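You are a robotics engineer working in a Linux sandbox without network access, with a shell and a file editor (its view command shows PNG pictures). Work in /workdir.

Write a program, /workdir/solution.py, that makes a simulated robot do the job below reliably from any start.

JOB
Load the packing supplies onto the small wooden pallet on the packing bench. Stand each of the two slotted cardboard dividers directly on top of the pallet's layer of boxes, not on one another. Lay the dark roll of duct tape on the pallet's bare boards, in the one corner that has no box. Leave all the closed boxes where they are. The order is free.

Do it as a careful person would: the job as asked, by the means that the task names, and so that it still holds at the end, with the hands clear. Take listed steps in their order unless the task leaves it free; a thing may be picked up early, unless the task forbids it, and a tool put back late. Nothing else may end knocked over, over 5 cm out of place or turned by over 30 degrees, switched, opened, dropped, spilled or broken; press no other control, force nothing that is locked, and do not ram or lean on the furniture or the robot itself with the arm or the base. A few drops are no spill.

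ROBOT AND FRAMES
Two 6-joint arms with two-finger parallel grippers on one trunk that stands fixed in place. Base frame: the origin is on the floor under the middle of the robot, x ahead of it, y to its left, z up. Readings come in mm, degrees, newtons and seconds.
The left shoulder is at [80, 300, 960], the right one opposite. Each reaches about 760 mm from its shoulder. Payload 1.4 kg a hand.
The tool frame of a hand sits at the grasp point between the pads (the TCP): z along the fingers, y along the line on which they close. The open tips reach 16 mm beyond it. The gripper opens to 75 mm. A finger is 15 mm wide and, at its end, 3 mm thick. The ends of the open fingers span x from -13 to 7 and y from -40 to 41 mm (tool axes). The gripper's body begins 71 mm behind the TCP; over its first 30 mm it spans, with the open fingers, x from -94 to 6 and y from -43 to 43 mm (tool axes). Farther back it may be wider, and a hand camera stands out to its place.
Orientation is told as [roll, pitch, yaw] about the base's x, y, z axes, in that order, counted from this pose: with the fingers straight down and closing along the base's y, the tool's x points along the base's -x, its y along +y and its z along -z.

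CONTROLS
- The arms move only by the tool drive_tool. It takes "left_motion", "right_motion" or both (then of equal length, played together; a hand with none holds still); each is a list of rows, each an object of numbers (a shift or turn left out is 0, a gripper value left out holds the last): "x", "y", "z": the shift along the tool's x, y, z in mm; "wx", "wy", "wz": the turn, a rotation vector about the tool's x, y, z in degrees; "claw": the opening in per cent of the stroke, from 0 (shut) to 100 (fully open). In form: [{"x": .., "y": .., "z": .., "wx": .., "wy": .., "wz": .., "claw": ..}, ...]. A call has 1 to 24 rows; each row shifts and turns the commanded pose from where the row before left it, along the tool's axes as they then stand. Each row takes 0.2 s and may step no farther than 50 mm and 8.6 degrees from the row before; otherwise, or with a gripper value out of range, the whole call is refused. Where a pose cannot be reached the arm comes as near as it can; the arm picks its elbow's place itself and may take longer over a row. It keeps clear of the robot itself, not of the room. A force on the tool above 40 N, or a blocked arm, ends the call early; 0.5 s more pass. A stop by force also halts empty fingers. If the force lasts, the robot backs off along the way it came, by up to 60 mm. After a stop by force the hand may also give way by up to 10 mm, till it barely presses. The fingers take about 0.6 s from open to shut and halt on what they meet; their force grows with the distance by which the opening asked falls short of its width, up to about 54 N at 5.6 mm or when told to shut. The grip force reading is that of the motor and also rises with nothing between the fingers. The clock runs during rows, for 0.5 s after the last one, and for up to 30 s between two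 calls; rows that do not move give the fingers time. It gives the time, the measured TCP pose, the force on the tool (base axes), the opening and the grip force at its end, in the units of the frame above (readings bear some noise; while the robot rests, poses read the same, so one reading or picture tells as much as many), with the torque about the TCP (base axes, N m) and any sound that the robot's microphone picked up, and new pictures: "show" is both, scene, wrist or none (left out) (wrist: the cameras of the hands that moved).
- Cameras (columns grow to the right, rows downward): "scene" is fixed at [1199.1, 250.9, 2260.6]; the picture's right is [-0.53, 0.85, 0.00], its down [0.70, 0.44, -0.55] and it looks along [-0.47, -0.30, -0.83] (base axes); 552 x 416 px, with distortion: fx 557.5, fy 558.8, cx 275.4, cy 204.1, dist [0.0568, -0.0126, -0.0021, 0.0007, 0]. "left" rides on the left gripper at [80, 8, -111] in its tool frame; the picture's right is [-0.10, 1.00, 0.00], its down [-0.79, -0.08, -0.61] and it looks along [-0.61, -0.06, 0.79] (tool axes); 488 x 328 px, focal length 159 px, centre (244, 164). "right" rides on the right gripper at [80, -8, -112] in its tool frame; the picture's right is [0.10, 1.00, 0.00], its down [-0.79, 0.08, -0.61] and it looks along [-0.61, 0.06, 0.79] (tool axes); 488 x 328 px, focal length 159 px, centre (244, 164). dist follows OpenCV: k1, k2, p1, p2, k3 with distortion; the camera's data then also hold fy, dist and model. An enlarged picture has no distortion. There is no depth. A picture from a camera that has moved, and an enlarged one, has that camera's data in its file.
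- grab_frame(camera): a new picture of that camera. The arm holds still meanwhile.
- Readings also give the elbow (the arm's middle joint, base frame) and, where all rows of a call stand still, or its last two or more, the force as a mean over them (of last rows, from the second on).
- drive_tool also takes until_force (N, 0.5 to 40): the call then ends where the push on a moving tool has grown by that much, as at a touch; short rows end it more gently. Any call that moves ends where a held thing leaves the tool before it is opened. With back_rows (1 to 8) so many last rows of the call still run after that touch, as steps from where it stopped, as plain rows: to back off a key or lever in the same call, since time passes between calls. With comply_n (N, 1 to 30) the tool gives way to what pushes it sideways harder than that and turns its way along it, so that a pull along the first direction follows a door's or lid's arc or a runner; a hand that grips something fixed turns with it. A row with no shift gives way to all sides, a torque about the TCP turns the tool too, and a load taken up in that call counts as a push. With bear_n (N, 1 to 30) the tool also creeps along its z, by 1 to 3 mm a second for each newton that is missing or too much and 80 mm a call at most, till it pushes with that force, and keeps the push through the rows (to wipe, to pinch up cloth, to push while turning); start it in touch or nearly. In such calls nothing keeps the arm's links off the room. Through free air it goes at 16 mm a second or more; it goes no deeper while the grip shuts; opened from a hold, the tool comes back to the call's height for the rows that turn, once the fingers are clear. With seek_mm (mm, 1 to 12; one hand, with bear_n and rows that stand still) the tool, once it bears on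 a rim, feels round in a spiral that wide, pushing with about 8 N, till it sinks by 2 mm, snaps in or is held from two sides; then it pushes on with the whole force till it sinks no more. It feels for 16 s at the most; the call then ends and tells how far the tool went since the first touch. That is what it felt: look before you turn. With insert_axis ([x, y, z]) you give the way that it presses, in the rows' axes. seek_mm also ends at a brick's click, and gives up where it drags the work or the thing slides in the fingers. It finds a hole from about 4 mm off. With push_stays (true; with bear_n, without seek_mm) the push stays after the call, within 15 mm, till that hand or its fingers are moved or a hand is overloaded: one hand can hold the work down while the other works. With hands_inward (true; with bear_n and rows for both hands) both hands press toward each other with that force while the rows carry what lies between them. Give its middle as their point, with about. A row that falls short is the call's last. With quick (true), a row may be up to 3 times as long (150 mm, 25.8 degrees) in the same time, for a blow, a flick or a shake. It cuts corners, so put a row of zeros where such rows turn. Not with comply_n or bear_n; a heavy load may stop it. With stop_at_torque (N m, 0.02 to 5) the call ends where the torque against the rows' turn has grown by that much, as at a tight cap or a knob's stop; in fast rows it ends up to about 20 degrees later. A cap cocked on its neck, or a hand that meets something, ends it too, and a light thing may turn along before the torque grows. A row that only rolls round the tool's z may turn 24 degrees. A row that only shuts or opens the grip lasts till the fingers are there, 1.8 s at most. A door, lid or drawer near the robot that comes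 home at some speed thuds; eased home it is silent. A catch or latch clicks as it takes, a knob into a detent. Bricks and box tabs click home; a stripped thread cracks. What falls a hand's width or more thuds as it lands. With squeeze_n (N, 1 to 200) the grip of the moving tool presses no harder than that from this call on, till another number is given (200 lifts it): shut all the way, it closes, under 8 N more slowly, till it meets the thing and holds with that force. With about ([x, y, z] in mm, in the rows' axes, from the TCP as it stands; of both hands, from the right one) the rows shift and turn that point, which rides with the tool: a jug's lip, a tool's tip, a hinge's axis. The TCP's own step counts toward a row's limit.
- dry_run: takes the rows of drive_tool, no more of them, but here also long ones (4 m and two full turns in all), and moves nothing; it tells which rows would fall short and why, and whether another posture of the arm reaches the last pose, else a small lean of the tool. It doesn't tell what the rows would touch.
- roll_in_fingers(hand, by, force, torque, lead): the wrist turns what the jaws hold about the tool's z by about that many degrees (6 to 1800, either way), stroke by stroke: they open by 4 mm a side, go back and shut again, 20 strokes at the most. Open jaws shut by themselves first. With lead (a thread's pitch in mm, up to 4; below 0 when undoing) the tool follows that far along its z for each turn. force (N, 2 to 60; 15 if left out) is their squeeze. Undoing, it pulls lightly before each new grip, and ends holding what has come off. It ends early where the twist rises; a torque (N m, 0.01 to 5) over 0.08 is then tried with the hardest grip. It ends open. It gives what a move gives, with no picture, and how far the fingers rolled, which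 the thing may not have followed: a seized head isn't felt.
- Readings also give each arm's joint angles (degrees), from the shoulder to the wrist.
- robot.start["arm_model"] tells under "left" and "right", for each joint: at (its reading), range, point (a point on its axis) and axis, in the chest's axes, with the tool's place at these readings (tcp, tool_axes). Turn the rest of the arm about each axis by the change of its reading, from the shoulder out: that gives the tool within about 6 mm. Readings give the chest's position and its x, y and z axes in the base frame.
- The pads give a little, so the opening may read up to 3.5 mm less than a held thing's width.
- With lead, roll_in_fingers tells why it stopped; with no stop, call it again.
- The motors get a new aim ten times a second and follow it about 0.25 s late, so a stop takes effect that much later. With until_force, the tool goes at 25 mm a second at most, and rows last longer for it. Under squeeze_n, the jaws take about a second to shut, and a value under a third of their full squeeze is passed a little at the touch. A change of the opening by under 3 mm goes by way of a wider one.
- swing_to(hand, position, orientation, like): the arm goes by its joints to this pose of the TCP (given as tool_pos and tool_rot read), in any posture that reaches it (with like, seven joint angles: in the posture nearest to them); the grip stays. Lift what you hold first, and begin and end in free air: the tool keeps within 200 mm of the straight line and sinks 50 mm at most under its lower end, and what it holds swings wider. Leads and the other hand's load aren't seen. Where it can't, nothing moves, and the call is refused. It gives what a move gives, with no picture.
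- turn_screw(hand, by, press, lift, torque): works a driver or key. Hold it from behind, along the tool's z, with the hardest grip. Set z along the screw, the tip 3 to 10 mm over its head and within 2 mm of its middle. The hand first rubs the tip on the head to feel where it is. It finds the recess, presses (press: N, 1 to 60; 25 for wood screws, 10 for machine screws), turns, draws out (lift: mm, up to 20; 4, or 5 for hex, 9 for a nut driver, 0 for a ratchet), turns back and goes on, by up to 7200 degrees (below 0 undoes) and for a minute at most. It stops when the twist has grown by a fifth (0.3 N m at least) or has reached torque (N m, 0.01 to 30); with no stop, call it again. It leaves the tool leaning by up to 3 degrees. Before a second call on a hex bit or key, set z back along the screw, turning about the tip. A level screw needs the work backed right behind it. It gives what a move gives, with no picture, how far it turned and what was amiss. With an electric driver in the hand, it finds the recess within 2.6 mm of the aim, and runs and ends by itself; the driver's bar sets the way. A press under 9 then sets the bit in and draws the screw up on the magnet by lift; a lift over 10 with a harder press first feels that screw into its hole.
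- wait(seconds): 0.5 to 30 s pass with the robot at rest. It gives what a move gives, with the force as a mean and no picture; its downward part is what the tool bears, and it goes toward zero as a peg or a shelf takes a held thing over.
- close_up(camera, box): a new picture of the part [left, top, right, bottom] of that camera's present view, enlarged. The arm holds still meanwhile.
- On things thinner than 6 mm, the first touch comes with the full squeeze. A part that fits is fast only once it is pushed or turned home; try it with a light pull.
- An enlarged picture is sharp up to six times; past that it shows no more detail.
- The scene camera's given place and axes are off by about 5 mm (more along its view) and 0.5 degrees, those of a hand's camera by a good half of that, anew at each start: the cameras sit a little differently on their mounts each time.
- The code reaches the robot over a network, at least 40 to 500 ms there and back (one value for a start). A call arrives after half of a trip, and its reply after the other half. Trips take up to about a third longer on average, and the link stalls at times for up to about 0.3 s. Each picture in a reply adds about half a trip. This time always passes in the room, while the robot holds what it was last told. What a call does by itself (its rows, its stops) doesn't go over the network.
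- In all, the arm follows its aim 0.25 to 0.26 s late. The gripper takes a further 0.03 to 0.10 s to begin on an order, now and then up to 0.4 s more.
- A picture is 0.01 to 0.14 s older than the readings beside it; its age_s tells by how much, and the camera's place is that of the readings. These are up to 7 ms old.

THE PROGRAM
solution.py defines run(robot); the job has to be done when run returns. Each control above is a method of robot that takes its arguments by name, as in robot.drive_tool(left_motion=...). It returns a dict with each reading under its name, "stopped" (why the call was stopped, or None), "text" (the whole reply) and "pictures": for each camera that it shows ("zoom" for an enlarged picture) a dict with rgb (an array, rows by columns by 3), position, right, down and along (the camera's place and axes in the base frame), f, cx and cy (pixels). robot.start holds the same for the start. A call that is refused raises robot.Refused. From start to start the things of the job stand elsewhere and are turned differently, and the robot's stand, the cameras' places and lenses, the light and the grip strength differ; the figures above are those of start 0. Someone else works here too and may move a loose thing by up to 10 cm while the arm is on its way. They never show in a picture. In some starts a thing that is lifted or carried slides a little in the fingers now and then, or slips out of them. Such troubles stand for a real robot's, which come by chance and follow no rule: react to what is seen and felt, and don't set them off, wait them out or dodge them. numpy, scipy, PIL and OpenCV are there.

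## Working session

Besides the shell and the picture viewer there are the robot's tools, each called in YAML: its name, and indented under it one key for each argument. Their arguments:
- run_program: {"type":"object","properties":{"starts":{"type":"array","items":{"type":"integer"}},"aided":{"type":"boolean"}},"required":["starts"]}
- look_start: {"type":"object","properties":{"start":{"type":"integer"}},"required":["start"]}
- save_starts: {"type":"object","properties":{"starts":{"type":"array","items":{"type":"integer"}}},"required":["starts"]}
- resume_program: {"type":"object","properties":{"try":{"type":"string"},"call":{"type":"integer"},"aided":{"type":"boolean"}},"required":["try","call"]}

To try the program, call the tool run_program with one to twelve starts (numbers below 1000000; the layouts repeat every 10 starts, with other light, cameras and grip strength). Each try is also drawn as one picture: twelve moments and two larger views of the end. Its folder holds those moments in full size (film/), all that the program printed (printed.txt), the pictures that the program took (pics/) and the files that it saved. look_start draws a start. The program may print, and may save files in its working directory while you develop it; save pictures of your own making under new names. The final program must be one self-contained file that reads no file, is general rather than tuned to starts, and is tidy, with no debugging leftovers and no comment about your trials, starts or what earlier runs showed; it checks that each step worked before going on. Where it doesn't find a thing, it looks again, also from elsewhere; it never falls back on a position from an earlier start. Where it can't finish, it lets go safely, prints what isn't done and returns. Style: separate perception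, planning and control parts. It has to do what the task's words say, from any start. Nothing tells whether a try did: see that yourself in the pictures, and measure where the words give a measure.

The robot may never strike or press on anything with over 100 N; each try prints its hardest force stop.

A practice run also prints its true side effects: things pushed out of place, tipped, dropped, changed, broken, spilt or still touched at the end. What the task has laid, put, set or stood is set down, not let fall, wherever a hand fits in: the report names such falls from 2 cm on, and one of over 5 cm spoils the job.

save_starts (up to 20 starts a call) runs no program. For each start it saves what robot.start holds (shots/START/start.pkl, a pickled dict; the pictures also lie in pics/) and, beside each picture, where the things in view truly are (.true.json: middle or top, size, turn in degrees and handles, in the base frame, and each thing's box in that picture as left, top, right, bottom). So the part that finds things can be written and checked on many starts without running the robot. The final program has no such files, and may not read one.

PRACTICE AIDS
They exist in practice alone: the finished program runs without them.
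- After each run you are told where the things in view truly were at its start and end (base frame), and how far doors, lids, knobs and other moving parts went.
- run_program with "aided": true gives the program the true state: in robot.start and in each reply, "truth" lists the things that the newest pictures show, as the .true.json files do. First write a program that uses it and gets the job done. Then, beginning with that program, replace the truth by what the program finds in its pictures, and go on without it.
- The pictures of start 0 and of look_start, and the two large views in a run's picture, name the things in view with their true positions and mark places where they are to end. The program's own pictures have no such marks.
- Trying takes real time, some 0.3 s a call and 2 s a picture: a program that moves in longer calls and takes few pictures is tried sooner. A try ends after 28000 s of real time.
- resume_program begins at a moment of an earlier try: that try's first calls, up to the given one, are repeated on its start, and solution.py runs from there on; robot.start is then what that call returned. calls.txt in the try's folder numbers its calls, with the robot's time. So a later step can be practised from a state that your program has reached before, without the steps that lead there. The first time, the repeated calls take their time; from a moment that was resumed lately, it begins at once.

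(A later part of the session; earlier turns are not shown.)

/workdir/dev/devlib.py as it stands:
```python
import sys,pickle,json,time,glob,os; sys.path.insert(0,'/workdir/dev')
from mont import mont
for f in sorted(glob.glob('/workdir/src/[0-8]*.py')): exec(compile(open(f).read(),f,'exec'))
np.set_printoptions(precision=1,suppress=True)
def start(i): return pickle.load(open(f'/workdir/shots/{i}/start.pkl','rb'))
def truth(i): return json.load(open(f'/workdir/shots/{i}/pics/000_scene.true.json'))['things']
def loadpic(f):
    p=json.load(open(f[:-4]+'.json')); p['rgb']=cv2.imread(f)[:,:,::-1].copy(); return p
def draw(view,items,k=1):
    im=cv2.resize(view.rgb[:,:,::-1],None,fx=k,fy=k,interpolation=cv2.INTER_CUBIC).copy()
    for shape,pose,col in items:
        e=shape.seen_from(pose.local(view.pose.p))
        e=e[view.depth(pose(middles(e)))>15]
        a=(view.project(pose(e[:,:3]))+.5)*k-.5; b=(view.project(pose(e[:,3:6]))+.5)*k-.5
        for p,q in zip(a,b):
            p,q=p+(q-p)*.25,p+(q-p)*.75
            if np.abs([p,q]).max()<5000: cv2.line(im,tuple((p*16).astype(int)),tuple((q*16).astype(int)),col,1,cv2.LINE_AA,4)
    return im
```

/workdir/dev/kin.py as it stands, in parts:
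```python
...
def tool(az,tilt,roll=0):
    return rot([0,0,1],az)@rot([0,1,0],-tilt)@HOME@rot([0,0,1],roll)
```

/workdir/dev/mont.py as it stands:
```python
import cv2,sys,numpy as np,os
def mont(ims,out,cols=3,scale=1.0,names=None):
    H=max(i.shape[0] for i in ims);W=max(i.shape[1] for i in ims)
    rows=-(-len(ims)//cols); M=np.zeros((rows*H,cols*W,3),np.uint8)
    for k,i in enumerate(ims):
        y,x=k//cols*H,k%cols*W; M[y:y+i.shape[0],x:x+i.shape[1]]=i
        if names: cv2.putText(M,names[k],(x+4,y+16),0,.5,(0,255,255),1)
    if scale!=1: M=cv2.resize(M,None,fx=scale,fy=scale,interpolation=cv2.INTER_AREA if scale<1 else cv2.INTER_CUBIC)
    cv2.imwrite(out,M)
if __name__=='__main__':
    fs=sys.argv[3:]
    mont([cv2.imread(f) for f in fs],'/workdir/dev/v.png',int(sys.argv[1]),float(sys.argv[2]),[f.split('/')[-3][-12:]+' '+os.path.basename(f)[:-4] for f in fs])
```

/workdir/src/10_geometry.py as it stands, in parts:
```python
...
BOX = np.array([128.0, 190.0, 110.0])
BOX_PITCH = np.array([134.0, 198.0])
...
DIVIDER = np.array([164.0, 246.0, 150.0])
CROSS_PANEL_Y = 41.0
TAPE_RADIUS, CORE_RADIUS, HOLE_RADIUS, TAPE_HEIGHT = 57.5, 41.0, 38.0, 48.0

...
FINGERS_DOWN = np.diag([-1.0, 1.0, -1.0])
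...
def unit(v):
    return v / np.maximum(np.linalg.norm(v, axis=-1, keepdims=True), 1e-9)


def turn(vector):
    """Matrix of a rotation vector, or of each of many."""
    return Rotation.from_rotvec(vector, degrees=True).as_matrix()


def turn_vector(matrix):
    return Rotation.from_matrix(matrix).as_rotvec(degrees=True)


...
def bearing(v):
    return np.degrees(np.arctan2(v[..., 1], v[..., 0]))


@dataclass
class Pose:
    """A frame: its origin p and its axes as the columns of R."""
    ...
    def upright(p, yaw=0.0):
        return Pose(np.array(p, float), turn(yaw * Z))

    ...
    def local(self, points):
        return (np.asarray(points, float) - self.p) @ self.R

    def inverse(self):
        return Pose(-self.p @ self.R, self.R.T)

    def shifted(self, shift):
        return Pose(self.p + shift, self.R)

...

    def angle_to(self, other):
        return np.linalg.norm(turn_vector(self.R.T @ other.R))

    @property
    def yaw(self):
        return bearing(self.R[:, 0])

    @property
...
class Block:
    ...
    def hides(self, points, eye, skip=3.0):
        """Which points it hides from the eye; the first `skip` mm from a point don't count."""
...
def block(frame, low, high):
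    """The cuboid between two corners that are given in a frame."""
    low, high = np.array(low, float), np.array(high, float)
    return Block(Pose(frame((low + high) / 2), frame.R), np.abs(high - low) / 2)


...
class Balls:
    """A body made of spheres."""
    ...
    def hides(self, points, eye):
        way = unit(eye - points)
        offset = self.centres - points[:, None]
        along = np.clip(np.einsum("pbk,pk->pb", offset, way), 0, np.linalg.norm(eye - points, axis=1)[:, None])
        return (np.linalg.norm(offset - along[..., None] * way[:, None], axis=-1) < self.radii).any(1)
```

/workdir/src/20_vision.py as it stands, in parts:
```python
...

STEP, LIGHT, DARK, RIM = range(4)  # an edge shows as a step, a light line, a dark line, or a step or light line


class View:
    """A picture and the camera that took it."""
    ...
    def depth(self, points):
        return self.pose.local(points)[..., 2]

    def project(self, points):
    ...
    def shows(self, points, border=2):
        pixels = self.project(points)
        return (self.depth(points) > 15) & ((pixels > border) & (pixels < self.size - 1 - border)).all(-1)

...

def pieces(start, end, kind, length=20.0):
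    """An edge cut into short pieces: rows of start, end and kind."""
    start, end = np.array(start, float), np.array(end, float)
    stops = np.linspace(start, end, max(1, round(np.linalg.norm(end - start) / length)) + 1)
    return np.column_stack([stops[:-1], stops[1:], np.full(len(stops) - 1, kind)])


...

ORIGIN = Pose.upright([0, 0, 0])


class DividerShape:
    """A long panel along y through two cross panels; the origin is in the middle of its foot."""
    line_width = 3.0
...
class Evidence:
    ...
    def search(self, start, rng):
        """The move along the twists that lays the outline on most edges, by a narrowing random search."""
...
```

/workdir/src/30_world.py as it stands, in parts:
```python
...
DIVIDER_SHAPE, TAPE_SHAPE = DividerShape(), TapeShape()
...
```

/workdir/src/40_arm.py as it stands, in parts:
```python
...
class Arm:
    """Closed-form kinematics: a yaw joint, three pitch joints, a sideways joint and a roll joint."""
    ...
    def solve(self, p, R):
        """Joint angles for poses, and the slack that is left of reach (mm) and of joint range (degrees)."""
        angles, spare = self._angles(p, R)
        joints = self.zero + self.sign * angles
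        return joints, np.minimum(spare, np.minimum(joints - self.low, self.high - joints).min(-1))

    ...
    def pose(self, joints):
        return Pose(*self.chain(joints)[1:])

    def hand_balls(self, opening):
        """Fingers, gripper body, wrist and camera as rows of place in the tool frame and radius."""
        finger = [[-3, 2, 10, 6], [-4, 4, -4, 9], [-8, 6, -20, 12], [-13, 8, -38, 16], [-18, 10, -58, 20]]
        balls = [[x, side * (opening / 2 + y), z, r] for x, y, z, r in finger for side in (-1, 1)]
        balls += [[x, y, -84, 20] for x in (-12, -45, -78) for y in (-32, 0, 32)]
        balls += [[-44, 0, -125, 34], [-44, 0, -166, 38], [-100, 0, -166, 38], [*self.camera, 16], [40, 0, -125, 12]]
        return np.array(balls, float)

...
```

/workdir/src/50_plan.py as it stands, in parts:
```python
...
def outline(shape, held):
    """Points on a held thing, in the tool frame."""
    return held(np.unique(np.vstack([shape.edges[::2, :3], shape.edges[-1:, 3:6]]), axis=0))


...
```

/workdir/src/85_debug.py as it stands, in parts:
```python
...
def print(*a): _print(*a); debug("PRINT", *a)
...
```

View /workdir/dev/v.png

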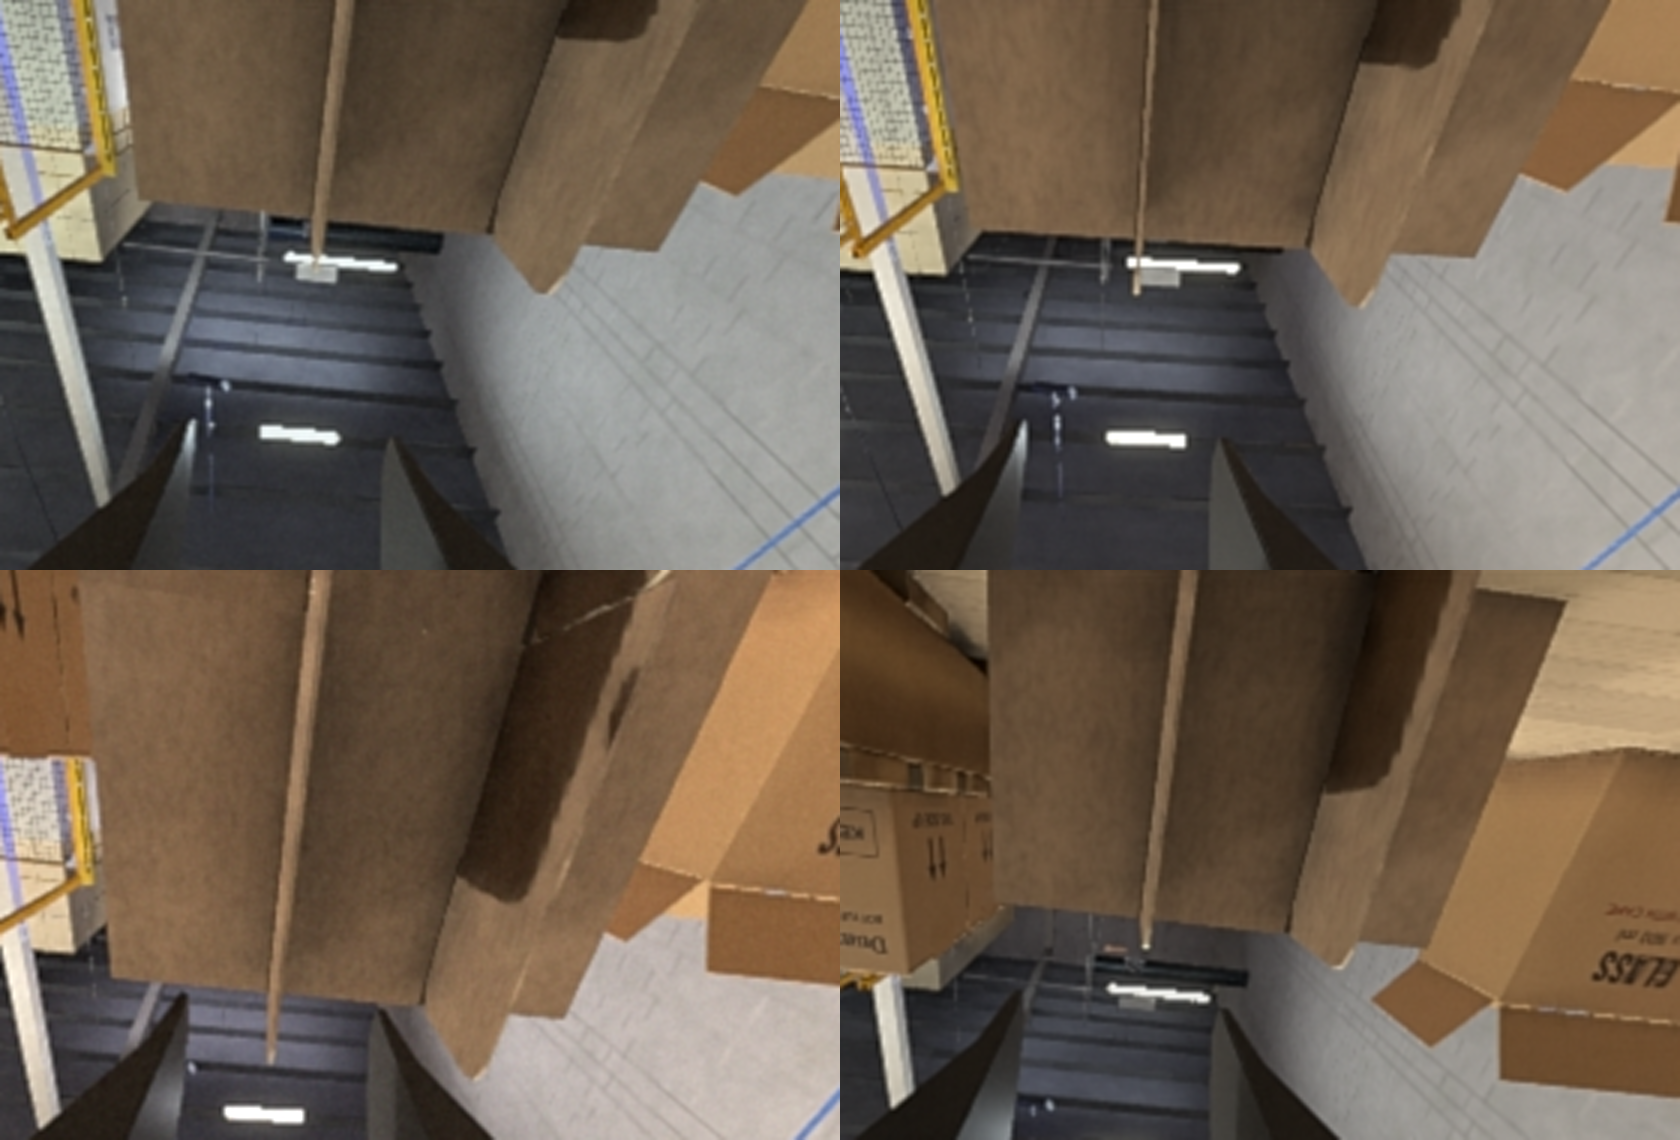

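```bash
cd /workdir && python3 dev/mont.py 3 1.0 runs/006_start4/pics/220_zoom.png runs/006_start4/pics/226_zoom.png runs/006_start4/pics/231_zoom.png runs/006_start4/pics/218_left.png runs/006_start4/pics/175_zoom.png $(ls runs/006_start2/pics/*_zoom.png | tail -6 | head -2) 2>&1 | tail -1;  python3 dev/mont.py 3 1.0 runs/006_start4/pics/220_zoom.png runs/006_start4/pics/226_zoom.png runs/006_start4/pics/218_left.png runs/006_start4/pics/173_zoom.png $(ls runs/006_start2/pics/*_zoom.png | tail -6 | head -2)
```

```text
AttributeError: 'NoneType' object has no attribute 'shape'
```

View /workdir/dev/v.png

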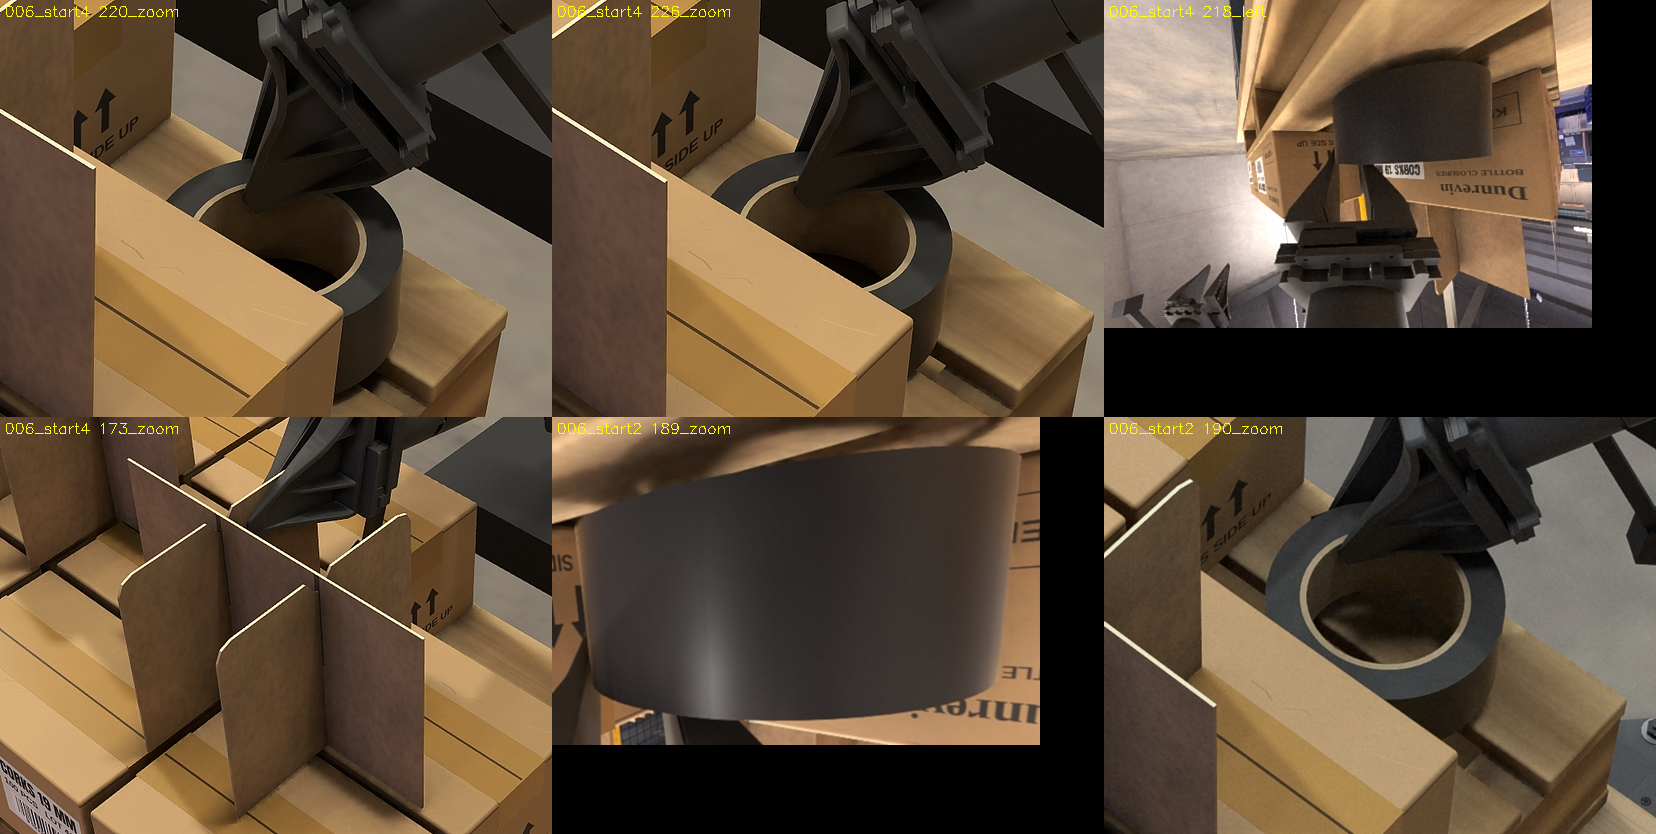

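```bash
cd /workdir && mkdir -p old && cp -r src old/src_v1 && python3 - <<'E'
import re
s=open('src/20_vision.py').read()
head=s[:s.index('def pieces(')]
head=head.replace('''STEP, LIGHT, DARK, RIM = range(4)  # an edge shows as a step, a light line, a dark line, or a step or light line
''','''STEP, LIGHT, DARK = range(3)  # an edge shows as a step in colour, a light line or a dark line
WAYS = 12                     # directions of edges that are told apart
''')
body='''def pieces(start, end, kind, weight=1.0, length=20.0):
    """An edge cut into short pieces: rows of start, end, kind and weight (how surely it shows)."""
    start, end = np.array(start, float), np.array(end, float)
    stops = np.linspace(start, end, max(1, round(np.linalg.norm(end - start) / length)) + 1)
    return np.column_stack([stops[:-1], stops[1:], np.tile([kind, weight], (len(stops) - 1, 1))])


def circle(radius, height, kind, count=28):
    angles = np.linspace(0, 2 * np.pi, count + 1)
    radius *= 1 + (np.pi / count) ** 2 / 3
    stops = np.column_stack([radius * np.cos(angles), radius * np.sin(angles), np.full(count + 1, height)])
    return np.column_stack([stops[:-1], stops[1:], np.tile([kind, 1.0], (count, 1))])


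def middles(edges):
    return (edges[:, :3] + edges[:, 3:6]) / 2


def unhidden(edges, solids, eye, frame=ORIGIN):
    points, hidden = frame(middles(edges)), np.zeros(len(edges), bool)
    for solid in solids:
        hidden |= solid.hides(points, eye)
    return edges[~hidden]


class DividerShape:
    """A long panel along y through two cross panels; the origin is in the middle of its foot."""
    name = "divider"
    line_width = PANEL_THICKNESS
    height = DIVIDER[2]
    symmetry = 180

    def __init__(self):
        self.panels = [(Pose.upright([0, 0, 0], 90), DIVIDER[1] / 2, 0.0)]  # frame, half length, rounding on top
        self.panels += [(Pose.upright([0, side * CROSS_PANEL_Y, 0]), DIVIDER[0] / 2, 14.0) for side in (-1, 1)]
        self.top = np.vstack([self._rim(panel, 0, self.height, LIGHT) for panel in self.panels])
        self.foot = np.vstack([frame(np.linspace(-half, half, 9)[:, None] * X) for frame, half, _ in self.panels])
        self.points = np.vstack([self.foot + share * self.height * Z for share in (0, 0.5, 1)])

    @staticmethod
    def _rim(panel, face, height, kind, weight=1.0):
        frame, half, rounded = panel
        inner, outer = (8.0, half - 0.7 * rounded) if rounded else (0.0, half)
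        return np.vstack([pieces(frame([side * inner, face, height]), frame([side * outer, face, height]), kind, weight)
                          for side in (-1, 1)])

    def solids(self, pose):
        return [block(pose @ frame, [-half, -1, 0], [half, 1, self.height]) for frame, half, _ in self.panels]

    def seen_from(self, eye):
        edges, range_ = [], np.linalg.norm(eye)
        for panel in self.panels:
            frame, half, rounded = panel
            along, across, up = frame.local(eye)
            near = np.copysign(PANEL_THICKNESS / 2, across)
            for height, lead, weight in ((self.height, up - self.height, 1.0), (0.0, -up, 0.4)):
                cut_shows = lead > 0.2 * range_
                edges.append(self._rim(panel, 0 if cut_shows else near, height, LIGHT if cut_shows else STEP, weight))
            for end in (-half, half):
                faces = [(near, 1.0)] if along / end < 1 else [(-near, 0.7), (near, 0.3)][:1 + (range_ < 400)]
                edges += [pieces(frame([end, face, 4]), frame([end, face, self.height - 4 - rounded]), STEP, weight)
                          for face, weight in faces]
            if rounded:
                crease = [np.copysign(PANEL_THICKNESS / 2, along), near]
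                edges.append(pieces(frame([*crease, 8]), frame([*crease, self.height - 8]), STEP, 0.3))
        return unhidden(np.vstack(edges), [Block(s.pose, s.half - 0.9) for s in self.solids(ORIGIN)], eye)


class TapeShape:
    """A dark ring with a light core; the origin is in the middle of its lower face."""
    name = "tape"
    line_width = CORE_RADIUS - HOLE_RADIUS
    height = TAPE_HEIGHT
    symmetry = 0

    def __init__(self):
        core = (CORE_RADIUS + HOLE_RADIUS) / 2
        self.top, self.bottom = (np.vstack([circle(TAPE_RADIUS, z, STEP), circle(core, z, LIGHT)])
                                 for z in (self.height, 0))
        self.points = np.vstack([circle(TAPE_RADIUS, z, STEP, 16)[:, :3] for z in (0, self.height)])

    def solids(self, pose):
        return [block(pose @ Pose.upright([0, 0, 0], yaw), [-TAPE_RADIUS, -24, 0], [TAPE_RADIUS, 24, self.height])
                for yaw in (0, 45, 90, 135)]

    def seen_from(self, eye):
        seen = []
        for face, lead in ((self.top, eye[2] - self.height), (self.bottom, -eye[2])):
            facing = (face[:, 6] == STEP) & (unit(middles(face)[:, :2]) @ eye[:2] > TAPE_RADIUS)
            seen.append(face if lead > 0.12 * np.linalg.norm(eye) else face[facing])
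        reach = np.linalg.norm(eye[:2])
        if reach > 1.5 * TAPE_RADIUS:
            for side in (-1, 1):
                foot = turn((bearing(eye) + side * np.degrees(np.arccos(TAPE_RADIUS / reach))) * Z) @ X * TAPE_RADIUS
                seen.append(pieces(foot + 2 * Z, foot + (self.height - 2) * Z, STEP, length=9.0))
        return np.vstack(seen)


class LayerShape:
    """Three by three boxes, less one corner; the origin is in the middle of their top."""
    line_width = 6.0
    height = 0.0
    symmetry = 180

    def __init__(self, free=None):
        self.free = free
        cells = [(i, j) for i in (-1, 0, 1) for j in (-1, 0, 1) if (i, j) != free]
        edges = []
        for cell in cells:
            for axis, side in ((0, -1), (0, 1), (1, -1), (1, 1)):
                out, along = np.eye(3)[axis] * side, np.eye(3)[1 - axis] * (BOX[1 - axis] / 2 - 4)
                middle = np.array([*(cell * BOX_PITCH), 0])
                if tuple(cell + out[:2]) not in cells:
                    middle += out * BOX[axis] / 2
                    edges.append(pieces(middle - along, middle + along, STEP, length=30.0))
                elif side > 0:
                    middle += out * BOX_PITCH[axis] / 2
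                    edges.append(pieces(middle - along, middle + along, DARK, length=30.0))
        self.top = np.vstack(edges)
        self.points = middles(self.top)

    def seen_from(self, eye):
        return self.top


def edge_responses(sample, flank):
    """How plainly a step, a light line and a dark line show; sample(d) gives the colours d across the edge."""
    middle, before, after = sample(0)[..., 0], sample(-flank)[..., 0], sample(flank)[..., 0]
    step = np.sqrt(np.square(sample(1.0) - sample(-1.0)).sum(-1))
    lines = middle - np.maximum(before, after), np.minimum(before, after) - middle
    return [step, *(1.5 * np.maximum(line, 0) for line in lines)]


def edge_maps(image, flank):
    """For each kind and direction of edge, how surely each pixel of an image shows one (0 to 1)."""
    def slid(source, way):
        return cv2.warpAffine(source, np.column_stack([np.eye(2), way]), source.shape[1::-1],
                              borderMode=cv2.BORDER_REPLICATE)

    maps = np.zeros((3, WAYS, *image.shape[:2]), np.float32)
    for way in range(WAYS):
        along, across = turn(way * 180 / WAYS * Z)[:2, :2].T
        smooth = (slid(image, -2.5 * along) + image + slid(image, 2.5 * along)) / 3
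        maps[:, way] = edge_responses(lambda d: slid(smooth, d * across), flank)
    return maps ** 2 / (maps ** 2 + 0.12 ** 2)


def widened(strength, blur):
    """How near each pixel is to an edge, beyond what its surroundings give by chance."""
    width = 2 * int(blur) + 1
    near = cv2.GaussianBlur(cv2.dilate(strength, np.ones((width, width))), (0, 0), blur / 2)
    return near - 0.7 * cv2.blur(near, (4 * width + 13,) * 2)


def way_of(directions):
    return np.rint(bearing(directions) * WAYS / 180).astype(int) % WAYS


def freedom(shift, lift, yaw, tilt):
    """Twists (turn, shift) whose sizes say how far a guess may be off in each way."""
    sizes = np.array([tilt, tilt, yaw, shift, shift, lift], float)
    return np.diag(sizes)[sizes > 0]


class Outline:
    """The pieces of a shape's edges that one picture would show if the shape had a certain pose."""

    def __init__(self, shape, pose, view, solids, border=2):
        edges = unhidden(shape.seen_from(pose.local(view.pose.p)), solids, view.pose.p, pose)
        start, end = view.project(pose(edges[:, :3])), view.project(pose(edges[:, 3:6]))
        keep = view.shows(pose(middles(edges)), border) & (np.linalg.norm(end - start, axis=1) > 1.5)
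        self.view, self.start, self.end = view, start[keep], end[keep]
        self.points, self.kind, self.weight = pose(middles(edges[keep])), edges[keep, 6].astype(int), edges[keep, 7]
        self.normal = unit(self.end - self.start) @ [[0, 1], [-1, 0]]
        self.flank = 1.3 + 0.6 * shape.line_width * view.focal[0] / view.depth(self.points)

    def moved(self, twists, pivot):
        """The pieces' pixels after each of many twists about a pivot."""
        turned = (self.points - pivot) @ np.swapaxes(turn(twists[:, :3]), 1, 2)
        return self.view.project(turned + pivot + twists[:, None, 3:])

    def slope(self, twists, pivot):
        """By how many pixels each twist moves each piece across itself."""
        return 100 * np.einsum("tpk,pk->pt", self.moved(twists / 100, pivot) - self.view.project(self.points), self.normal)

    def overlap(self, maps, twists, pivot, blur):
        """For each twist, the weight of the pieces that it lays near fitting edges."""
        columns, rows = np.moveaxis(np.rint(self.moved(twists, pivot)).astype(int) + 1, -1, 0)
        columns, rows = np.clip(columns, 0, self.view.size[0] + 1), np.clip(rows, 0, self.view.size[1] + 1)
        ways, total = way_of(self.end - self.start), 0.0
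        for kind, way in set(zip(self.kind, ways)):
            group = (self.kind == kind) & (ways == way)
            total += np.pad(widened(maps[kind, way], blur), 1)[rows[:, group], columns[:, group]] @ self.weight[group]
        return total

    def crossings(self, reach=12):
        """The strength and the exact offset of the edges that lie beside each piece, pixel by pixel."""
        offsets = np.arange(-reach - 1, reach + 2)
        line = self.start[:, None] + np.linspace(0.05, 0.95, 7)[:, None] * (self.end - self.start)[:, None]

        def sample(shift):
            across = (offsets + np.reshape(shift, (-1, 1)))[..., None] * self.normal[:, None]
            return self.view.sample(line[:, None] + across[:, :, None]).mean(2)

        response = np.choose(self.kind[:, None], edge_responses(sample, self.flank))
        left, here, right = response[:, :-2], response[:, 1:-1], response[:, 2:]
        strength = np.where((here >= left) & (here > right), here ** 2 / (here ** 2 + 0.07 ** 2), 0)
        vertex = 0.5 * (right - left) / np.maximum(2 * here - left - right, 1e-6)
        return strength, offsets[1:-1] + np.clip(vertex, -0.5, 0.5)


@dataclass
class Fit:
    pose: Pose
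    support: float  # share of the visible outline that the pictures bear out, beyond chance
    extent: float   # weight of the outline's pieces that are in view

    def good(self, least=0.55):
        return self.support > least and self.extent > 12


class Fitter:
    """Finds the pose near a guess at which a shape's outline lies on the edges in some pictures.

    A pose is told as a move: so many of each twist about the pivot, from the guess.
    """

    def __init__(self, shape, guess, views, twists, solids=(), pivot=None):
        self.shape, self.guess, self.views, self.solids = shape, guess, views, solids
        self.twists = np.linalg.qr(twists, mode="r")
        self.pivot = guess(shape.height * Z) if pivot is None else pivot

    def best(self):
        fits = [(self._polish(move), move) for move in self._search()]
        nothing = Fit(self.guess, 0.0, 0.0), 0.0
        return max(fits, key=lambda pair: pair[0].support - 0.004 * np.square(pair[1]).sum(), default=nothing)[0]

    def _pose(self, move):
        twist = move @ self.twists
        return self.guess.turned(twist[:3], self.pivot).shifted(twist[3:])

    def _outlines(self, pose, border=2):
        outlines = [Outline(self.shape, pose, view, self.solids, border) for view in self.views]
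        return [outline for outline in outlines if len(outline.points) >= 6]

    def _search(self, count=4):
        """A few distinct moves that lay the outline near edges, by a narrowing random search."""
        outlines, rng, size = self._outlines(self.guess, -30), np.random.default_rng(0), len(self.twists)
        if not outlines:
            return []
        maps = [edge_maps(outline.view.image, np.median(outline.flank)) for outline in outlines]
        slope = np.vstack([outline.slope(self.twists, self.pivot) for outline in outlines])
        metric, weight = slope.T @ slope / len(slope), sum(outline.weight.sum() for outline in outlines)
        moves = 1.3 * rng.standard_normal((8000, size))
        for blur in np.geomspace(np.clip(np.sqrt(metric.trace()) / 5, 1.5, 8), 1.0, 6):
            score = sum(o.overlap(m, moves @ self.twists, self.pivot, blur) for o, m in zip(outlines, maps)) / weight
            ranked, best = moves[np.argsort(0.004 * (moves ** 2).sum(1) - score)], []
            while len(ranked) and len(best) < 20:
                best.append(ranked[0])
                apart = ranked - ranked[0]
                ranked = ranked[((apart @ metric) * apart).sum(1) > max(blur, 2.5) ** 2]
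            spread = np.linalg.cholesky(np.linalg.inv(metric * size / (1.5 * blur) ** 2 + 3 * np.eye(size)))
            moves = np.vstack([best, np.repeat(best, 100, 0) + rng.standard_normal((100 * len(best), size)) @ spread.T])
        return best[:count]

    def _polish(self, move):
        """The fit that least squares on the nearest edges reach from a move."""
        for blurs in ((3.0, 2.5, 2.0), (2.0, 1.5, 1.2), (1.2, 1.0, 1.0), ()):
            outlines = self._outlines(self._pose(move))
            if not outlines:
                return Fit(self.guess, 0.0, 0.0)
            strength, offset = (np.vstack(part) for part in zip(*(outline.crossings() for outline in outlines)))
            slope = np.vstack([o.slope(self.twists, self.pivot + move @ self.twists[:, 3:]) for o in outlines])
            weight, step = np.concatenate([outline.weight for outline in outlines]), np.zeros(len(move))
            for blur in blurs:
                pull = strength * np.exp(-0.5 * ((offset - (slope @ step)[:, None]) / blur) ** 2)
                target = np.take_along_axis(offset, pull.argmax(1)[:, None], 1)[:, 0]
                weighted = slope.T * weight * pull.max(1)
                step = np.linalg.solve(weighted @ slope + 0.5 * np.eye(len(move)), weighted @ target - 0.5 * move)
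            move = move + step
        borne, *beside = (np.average((strength * np.exp(-0.5 * ((offset - shift) / 1.3) ** 2)).max(1), weights=weight)
                          for shift in (0, -11, -8, -5, 5, 8, 11))
        return Fit(self._pose(move), (borne - np.mean(beside)) / (1 - np.mean(beside)), weight.sum())


def candidates(shape, view, foot, area, count, cell=4.0, yaw_step=4.0):
    """Likely upright poses of a shape with its origin at height `foot`, found by the edges of its top.

    Gives pairs of score and pose. `area` is [[x, y], [x, y]], two corners of where its middle may be.
    """
    pad = int(np.linalg.norm(middles(shape.top)[:, :2], axis=1).max() / cell) + 2
    xs, ys = (np.arange(low - pad * cell, high + pad * cell, cell / 2) for low, high in zip(*area))
    grid = np.stack([*np.meshgrid(xs, ys), np.full((len(ys), len(xs)), foot + shape.height)], -1)
    maps = edge_maps(view.sample(view.project(grid)), 1.5 + shape.line_width / cell) * view.shows(grid)
    kinds = shape.top[:, 6].astype(int)
    near = {kind: [widened(each, 1.0)[::2, ::2].copy() for each in maps[kind]] for kind in set(kinds)}
    rows, columns = len(ys[::2]) - 2 * pad, len(xs[::2]) - 2 * pad
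    best, best_yaw = np.full((rows, columns), -1.0), np.zeros((rows, columns))
    for yaw in np.arange(-shape.symmetry / 2, shape.symmetry / 2, yaw_step) if shape.symmetry else [0.0]:
        turned = Pose.upright([0, 0, 0], yaw)
        spots = np.rint(turned(middles(shape.top))[:, :2] / cell).astype(int) + pad
        score = sum(near[kind][way][j:j + rows, i:i + columns] for (i, j), kind, way
                    in zip(spots, kinds, way_of(turned(shape.top[:, 3:6] - shape.top[:, :3])))) / len(spots)
        best_yaw[score > best] = yaw
        best = np.maximum(best, score)
    found = []
    for _ in range(count):
        j, i = np.unravel_index(best.argmax(), best.shape)
        found.append((best[j, i], Pose.upright([xs[2 * (i + pad)], ys[2 * (j + pad)], foot], best_yaw[j, i])))
        best[max(j - 6, 0):j + 7, max(i - 6, 0):i + 7] = -1
    return found


'''
open('src/20_vision.py','w').write(head+body)
g=open('src/10_geometry.py').read()
g=g.replace("CROSS_PANEL_Y = 41.0\n","CROSS_PANEL_Y, PANEL_THICKNESS = 41.0, 3.0\n")
g=g.replace('''    def angle_to(self, other):
        return np.linalg.norm(turn_vector(self.R.T @ other.R))
''','''    def angle_to(self, other):
        return np.linalg.norm(turn_vector(self.R.T @ other.R))

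    def twist_to(self, other, pivot):
        """The turn about a pivot and the shift that take this frame to another."""
        return np.concatenate([turn_vector(other.R @ self.R.T), other(self.local(pivot)) - pivot])
''')
g=g.replace('''@dataclass
class Block:''','''ORIGIN = Pose.upright([0, 0, 0])


@dataclass
class Block:''')
open('src/10_geometry.py','w').write(g)
E
cat > dev/t6.py <<'E'
exec(open('/workdir/dev/devlib.py').read())
debug=lambda *a:None
JD=np.array([1.2,1.0,1.2,3.0,2.2,2.5])
def mount(s,side):
    arm=Arm(s,side)
    read=Pose(np.array(s[side+'_tool_pos'],float),Rotation.from_euler('xyz',s[side+'_tool_rot'],degrees=True).as_matrix()@FINGERS_DOWN)
    return arm, read.inverse()@View(s['pictures'][side]).pose
def doubt(arm,tool):
    q=arm.solve(tool.p,tool.R)[0]; p0=arm.pose(q)
    return np.array([p0.twist_to(arm.pose(q+0.1*d),p0.p)*10 for d in np.diag(JD)])
ims=[];names=[]
for run,i in (('005_start0',0),('006_start1',1),('006_start2',2),('006_start4',4),('006_start5',5),('006_start13',13)):
    s=start(i); T=truth(i)
    top=[t for t in T if t['name']=='pallet stack'][0]['top']
    tape=[t for t in truth(i%10) if t['name']=='duct tape'][0]['centre']
    items={'layer':(LayerShape((-1,1)),Pose.upright(top)),'div':(DIVIDER_SHAPE,Pose.upright([top[0]-90,top[1]+480,1010])),'low':(DIVIDER_SHAPE,Pose.upright([top[0]-90,top[1]+479,860])),'tape':(TAPE_SHAPE,Pose.upright([*tape[:2],970]))}
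    fs=sorted(glob.glob(f'runs/{run}/pics/*_right.png')+glob.glob(f'runs/{run}/pics/*_left.png'))
    print('==',run); seen=[]
    for f in fs[2:]:
        side='right' if 'right' in f else 'left'
        arm,m=mount(s,side); v=View(loadpic(f)); tool=v.pose@m.inverse()
        if any(np.linalg.norm(tool.p-p)<32 for p in seen): continue
        seen.append(tool.p)
        if side=='left': k='tape'
        elif tool.p[2]>1270: k='layer'
        elif tool.p[1]>100 and tool.p[2]>1080: k='div'
        elif tool.p[1]>100: k='low'
        else: continue
        if side=='left' and tool.p[1]<100: continue
        n=int(os.path.basename(f)[:3]); z=f'runs/{run}/pics/{n+1:03d}_zoom.png'
        views=[v]
        if os.path.exists(z) and np.linalg.norm(View(loadpic(z)).pose.p-v.pose.p)<3: views.append(View(loadpic(z)))
        balls=arm.hand_balls(60)[:-2]
        shape,tp=items[k]; sol=[Balls(tool(balls[:,:3]),balls[:,3])]
        t0=time.time()
        tw=np.vstack([doubt(arm,tool),freedom(6,6,1.5,0.5)])
        fit=Fitter(shape,tp,views[:1],tw,sol,tool.p).best()
        t1=time.time()-t0
        fit2=Fitter(shape,fit.pose,views,tw/4,sol,tool.p).best()
        true=tp@fit2.pose.inverse()@tool
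        print(os.path.basename(f),k,f'{fit.support:.2f} {fit2.support:.2f} {fit.extent:.0f} {t1:.1f}s',tool.p,'dp',true.p-tool.p,'dr',turn_vector(true.R@tool.R.T),'d12',fit.pose.local(tool.p)-fit2.pose.local(tool.p))
        if fit.support<0.7: ims.append(draw(v,[(shape,tp,(0,0,255)),(shape,fit.pose,(0,255,0))])); names.append(run+' '+os.path.basename(f)+f' {fit.support:.2f}')
mont(ims[:16],'dev/v.png',4,1,names)
E
python3 dev/t6.py
```

```text
== 005_start0
010_right.png layer 0.91 0.92 93 0.5s [ 348.2 -293.2 1281.5] dp [-1.6 -1.4  0.4] dr [ 2.7  0.3 -2. ] d12 [ 0.7 -0.3 -0.3]
020_right.png div 0.78 0.71 42 0.3s [ 357.6  138.  1164.7] dp [-3.1  0.5 -1.7] dr [ 2.6  0.1 -0.7] d12 [ 0.1 -0.2 -0.4]
024_right.png div 0.72 0.68 48 0.3s [ 408.5  141.  1135.8] dp [-5.4  2.3 -2.1] dr [ 2.7  0.2 -0.5] d12 [-0.   0.1  0.1]
029_right.png div 0.66 0.66 31 0.3s [ 483.6  137.8 1132.5] dp [-4.2  2.8 -2.3] dr [ 3.   0.9 -1. ] d12 [-0.2  0.1 -0.3]
076_right.png low 0.82 0.76 45 0.3s [ 356.4  138.7 1017.5] dp [-0.1 -2.3  0.7] dr [ 2.4  0.4 -0.6] d12 [-0.3 -0.   0. ]
080_right.png low 0.73 0.69 53 0.3s [404.3 143.1 980.2] dp [-3.8 -0.7 -2.5] dr [ 2.5 -0.2 -0.4] d12 [-0.1 -0.1  0.1]
084_right.png low 0.66 0.62 41 0.3s [480.8 138.9 982.2] dp [-6.1 -0.4 -4.9] dr [ 3.3 -0.8 -1.1] d12 [0.5 0.1 0.4]
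128_left.png tape 0.95 0.91 65 0.4s [ 648.8  139.5 1116.8] dp [-4.9  2.9 -2.3] dr [ 2.5 -0.8 -0.2] d12 [-1.3  0.3  0.8]
131_left.png tape 0.96 0.93 28 0.2s [ 701.4  114.  1055.9] dp [-4.6  2.7 -3.3] dr [ 2.6 -0.9 -0.1] d12 [-0.5  0.1  0.1]
139_left.png tape 0.91 0.87 29 0.2s [ 720.1  106.4 1014.6] dp [-4.4  2.1 -4.9] dr [ 2.6 -0.9 -0. ] d12 [-0.4 -0.  -0.1]
== 006_start1
010_right.png layer 0.90 0.90 100 0.4s [ 350.9 -276.4 1280.8] dp [  8.7  -6.  -18.9] dr [ 1.4  5.4 -1.9] d12 [-0.1  0.1 -0. ]
019_right.png div 0.73 0.48 30 0.2s [ 348.3  189.5 1187.5] dp [23.2 -6.6  2.5] dr [ 0.7 -0.2 -1.3] d12 [-0.  -0.6  2.3]
== 006_start2
010_right.png layer 0.90 0.90 101 0.3s [ 347.6 -270.5 1280.9] dp [  3.6  -3.4 -17.8] dr [ 3.8  5.5 -3.4] d12 [-0.   0.1 -0. ]
019_right.png div 0.76 0.54 32 0.3s [ 351.9  187.4 1185.6] dp [19.1 -1.2 -6. ] dr [ 2.5 -0.1  0.4] d12 [ 0.4 -0.1  2.7]
024_right.png div 0.67 0.64 51 0.3s [ 387.3  191.2 1134.1] dp [ 13.    1.6 -20.8] dr [-0.5  1.1 -0.1] d12 [-0.1  0.6 -0.2]
027_right.png div 0.70 0.67 34 0.3s [ 451.6  184.  1149.4] dp [ 13.1   2.9 -22. ] dr [-0.2  2.2  0.1] d12 [1.8 0.1 1. ]
076_right.png low 0.79 0.74 43 0.3s [ 352.9  191.5 1036.2] dp [ 17.9 -12.3 -14.5] dr [-1.   1.5 -0.8] d12 [-0.1  0.2 -0.5]
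080_right.png low 0.76 0.72 53 0.3s [387.  201.9 996.3] dp [ 13.6  -9.3 -19.6] dr [-0.8  1.2 -0.6] d12 [-0.2 -0.1  0.1]
084_right.png low 0.62 0.57 41 0.4s [463.5 198.1 996.4] dp [ 12.4  -7.4 -23. ] dr [-0.1  1.2 -0.8] d12 [-0.9  0.4 -0.2]
142_left.png tape 0.94 0.92 58 0.3s [ 660.2  209.5 1133.7] dp [-7.  -0.1  2.5] dr [ 2.5 -0.9 -0.6] d12 [-1.3  0.2  0.8]
146_left.png tape 0.94 0.87 26 0.2s [ 723.1  192.2 1052.8] dp [-7.5 -3.8  0.7] dr [ 2.6 -1.4 -0.6] d12 [-0.8 -0.1  0.4]
155_left.png tape 0.94 0.90 30 0.2s [ 741.2  191.2 1010.6] dp [-6.5 -2.7 -0.7] dr [ 2.6 -1.  -0.5] d12 [-0.6 -0.2 -0.2]
== 006_start4
010_right.png layer 0.92 0.93 89 0.3s [ 350.7 -300.6 1279. ] dp [-8.3 -1.3 -1.8] dr [ 1.7  0.7 -1. ] d12 [ 0.4 -0.2 -0.2]
020_right.png div 0.77 0.73 42 0.3s [ 318.1  138.7 1164.5] dp [-4.3  0.9 -4.4] dr [ 0.6  0.4 -0.3] d12 [-0.1  0.1 -0.2]
025_right.png div 0.65 0.61 52 0.3s [ 361.1  138.7 1132. ] dp [-7.5  1.8 -5.2] dr [ 0.5  0.4 -0.1] d12 [-0.3  0.4 -0.2]
101_right.png div 0.62 0.64 32 0.2s [ 437.4  138.  1134.5] dp [-6.3  1.3 -6.6] dr [ 0.8  0.1 -0.5] d12 [-1.4  0.5 -0.8]
137_right.png low 0.54 0.50 53 0.3s [ 315.8  138.4 1014.4] dp [-49.5 -13.   -1.2] dr [0.1 0.8 3.3] d12 [1.3 0.7 0.9]
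149_right.png low 0.57 0.59 35 0.2s [ 370.3  227.3 1017.7] dp [-45.1  -8.3  -1.9] dr [0.6 1.4 4.7] d12 [ 0.6 -0.3  0.2]
153_right.png low 0.46 0.51 42 0.3s [403.1 226.8 983.1] dp [-52.6  -2.5  -6. ] dr [0.5 0.7 3.6] d12 [7.  3.4 2.6]
157_right.png low 0.36 0.37 6 0.2s [484.8 219.1 985.5] dp [ 13.  -18.7 -25.5] dr [-1.3  1.5 -1.5] d12 [-2.3  1.7  2.8]
191_left.png tape 0.96 0.93 77 0.4s [ 612.6  193.4 1114.4] dp [  1.    5.4 -20.8] dr [ 2.6  5.2 -0.6] d12 [-1.   0.1  0.9]
196_left.png tape 0.89 0.87 77 0.4s [ 650.7  170.3 1072.5] dp [  1.8   4.7 -22.8] dr [ 2.8  5.2 -1.4] d12 [-0.3  0.2  0. ]
203_left.png tape 0.96 0.93 30 0.2s [ 670.4  167.  1030.7] dp [  0.9   3.2 -23.6] dr [ 2.7  4.9 -1.5] d12 [-0.6 -0.1  0.4]
== 006_start5
010_right.png layer 0.94 0.95 91 0.4s [ 348.3 -292.7 1279.7] dp [-3.5 -0.1 20.6] dr [-1.4 -4.4  0.3] d12 [ 0.5 -0.6 -0.6]
022_right.png div 0.84 0.79 39 0.3s [ 402.7  134.7 1143.2] dp [-16.2   3.6  15.6] dr [ 1.5 -0.9 -1. ] d12 [ 0.4 -0.   0.2]
027_right.png div 0.79 0.74 45 0.3s [ 471.9  138.5 1114.5] dp [-17.8   5.9  15.9] dr [ 1.1 -1.7 -0.5] d12 [0.2 0.  0.1]
031_right.png div 0.64 0.65 31 0.3s [ 546.7  132.4 1112.7] dp [-16.9   6.5  16.8] dr [ 1.5 -1.3 -1.4] d12 [-0. -0.  0.]
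071_right.png low 0.78 0.73 43 0.3s [409.6 135.9 992.1] dp [-12.7   2.9  15.3] dr [ 1.2 -1.5 -0.4] d12 [ 0.3 -0.4 -0.4]
076_right.png low 0.80 0.75 48 0.4s [467.4 138.9 966.7] dp [-15.4   4.5  14.6] dr [ 1.  -2.3  0. ] d12 [0.3 0.  0.6]
079_right.png low 0.60 0.60 32 0.3s [543.8 132.5 962.9] dp [-13.9   4.7  17.7] dr [ 1.  -1.4 -0.2] d12 [ 0. -0. -0.]
141_left.png tape 0.95 0.95 24 0.4s [ 700.1  181.  1100.6] dp [  4.5   2.3 -16.8] dr [-0.1  3.   0.3] d12 [-0.1  0.  -0. ]
== 006_start13
010_right.png layer 0.95 0.95 95 0.4s [ 347.9 -279.5 1281. ] dp [ 5.7 -2.9 -8.9] dr [ 0.9  2.6 -1.7] d12 [ 0.1  0.  -0.2]
028_right.png low 0.39 0.33 51 0.3s [ 328.3  176.5 1020.4] dp [  3.2 -18.8 -11.4] dr [-2.6  1.2 -5.4] d12 [ 0.8 -0.9 -0.1]
032_right.png low 0.48 0.43 47 0.3s [369.1 199.8 989.3] dp [ -2.  -14.5 -24.6] dr [-2.1  0.8 -8.9] d12 [ 1.5 -0.3 -0.1]
036_right.png low 0.37 0.39 44 0.3s [442.9 215.5 990.8] dp [ -8.2 -21.4 -37.2] dr [-3.5  4.3  3. ] d12 [0.4 0.3 4.1]
091_left.png tape 0.81 0.79 69 0.4s [ 649.4  226.  1117.7] dp [-1.8  3.4 -1.8] dr [0.4 1.3 0.3] d12 [-0.9  0.1  1.1]
095_left.png tape 0.48 0.46 28 0.2s [ 706.6  211.3 1054.3] dp [-2.6  1.7 -2.7] dr [0.4 0.8 0.2] d12 [-0.8 -0.   0. ]
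```

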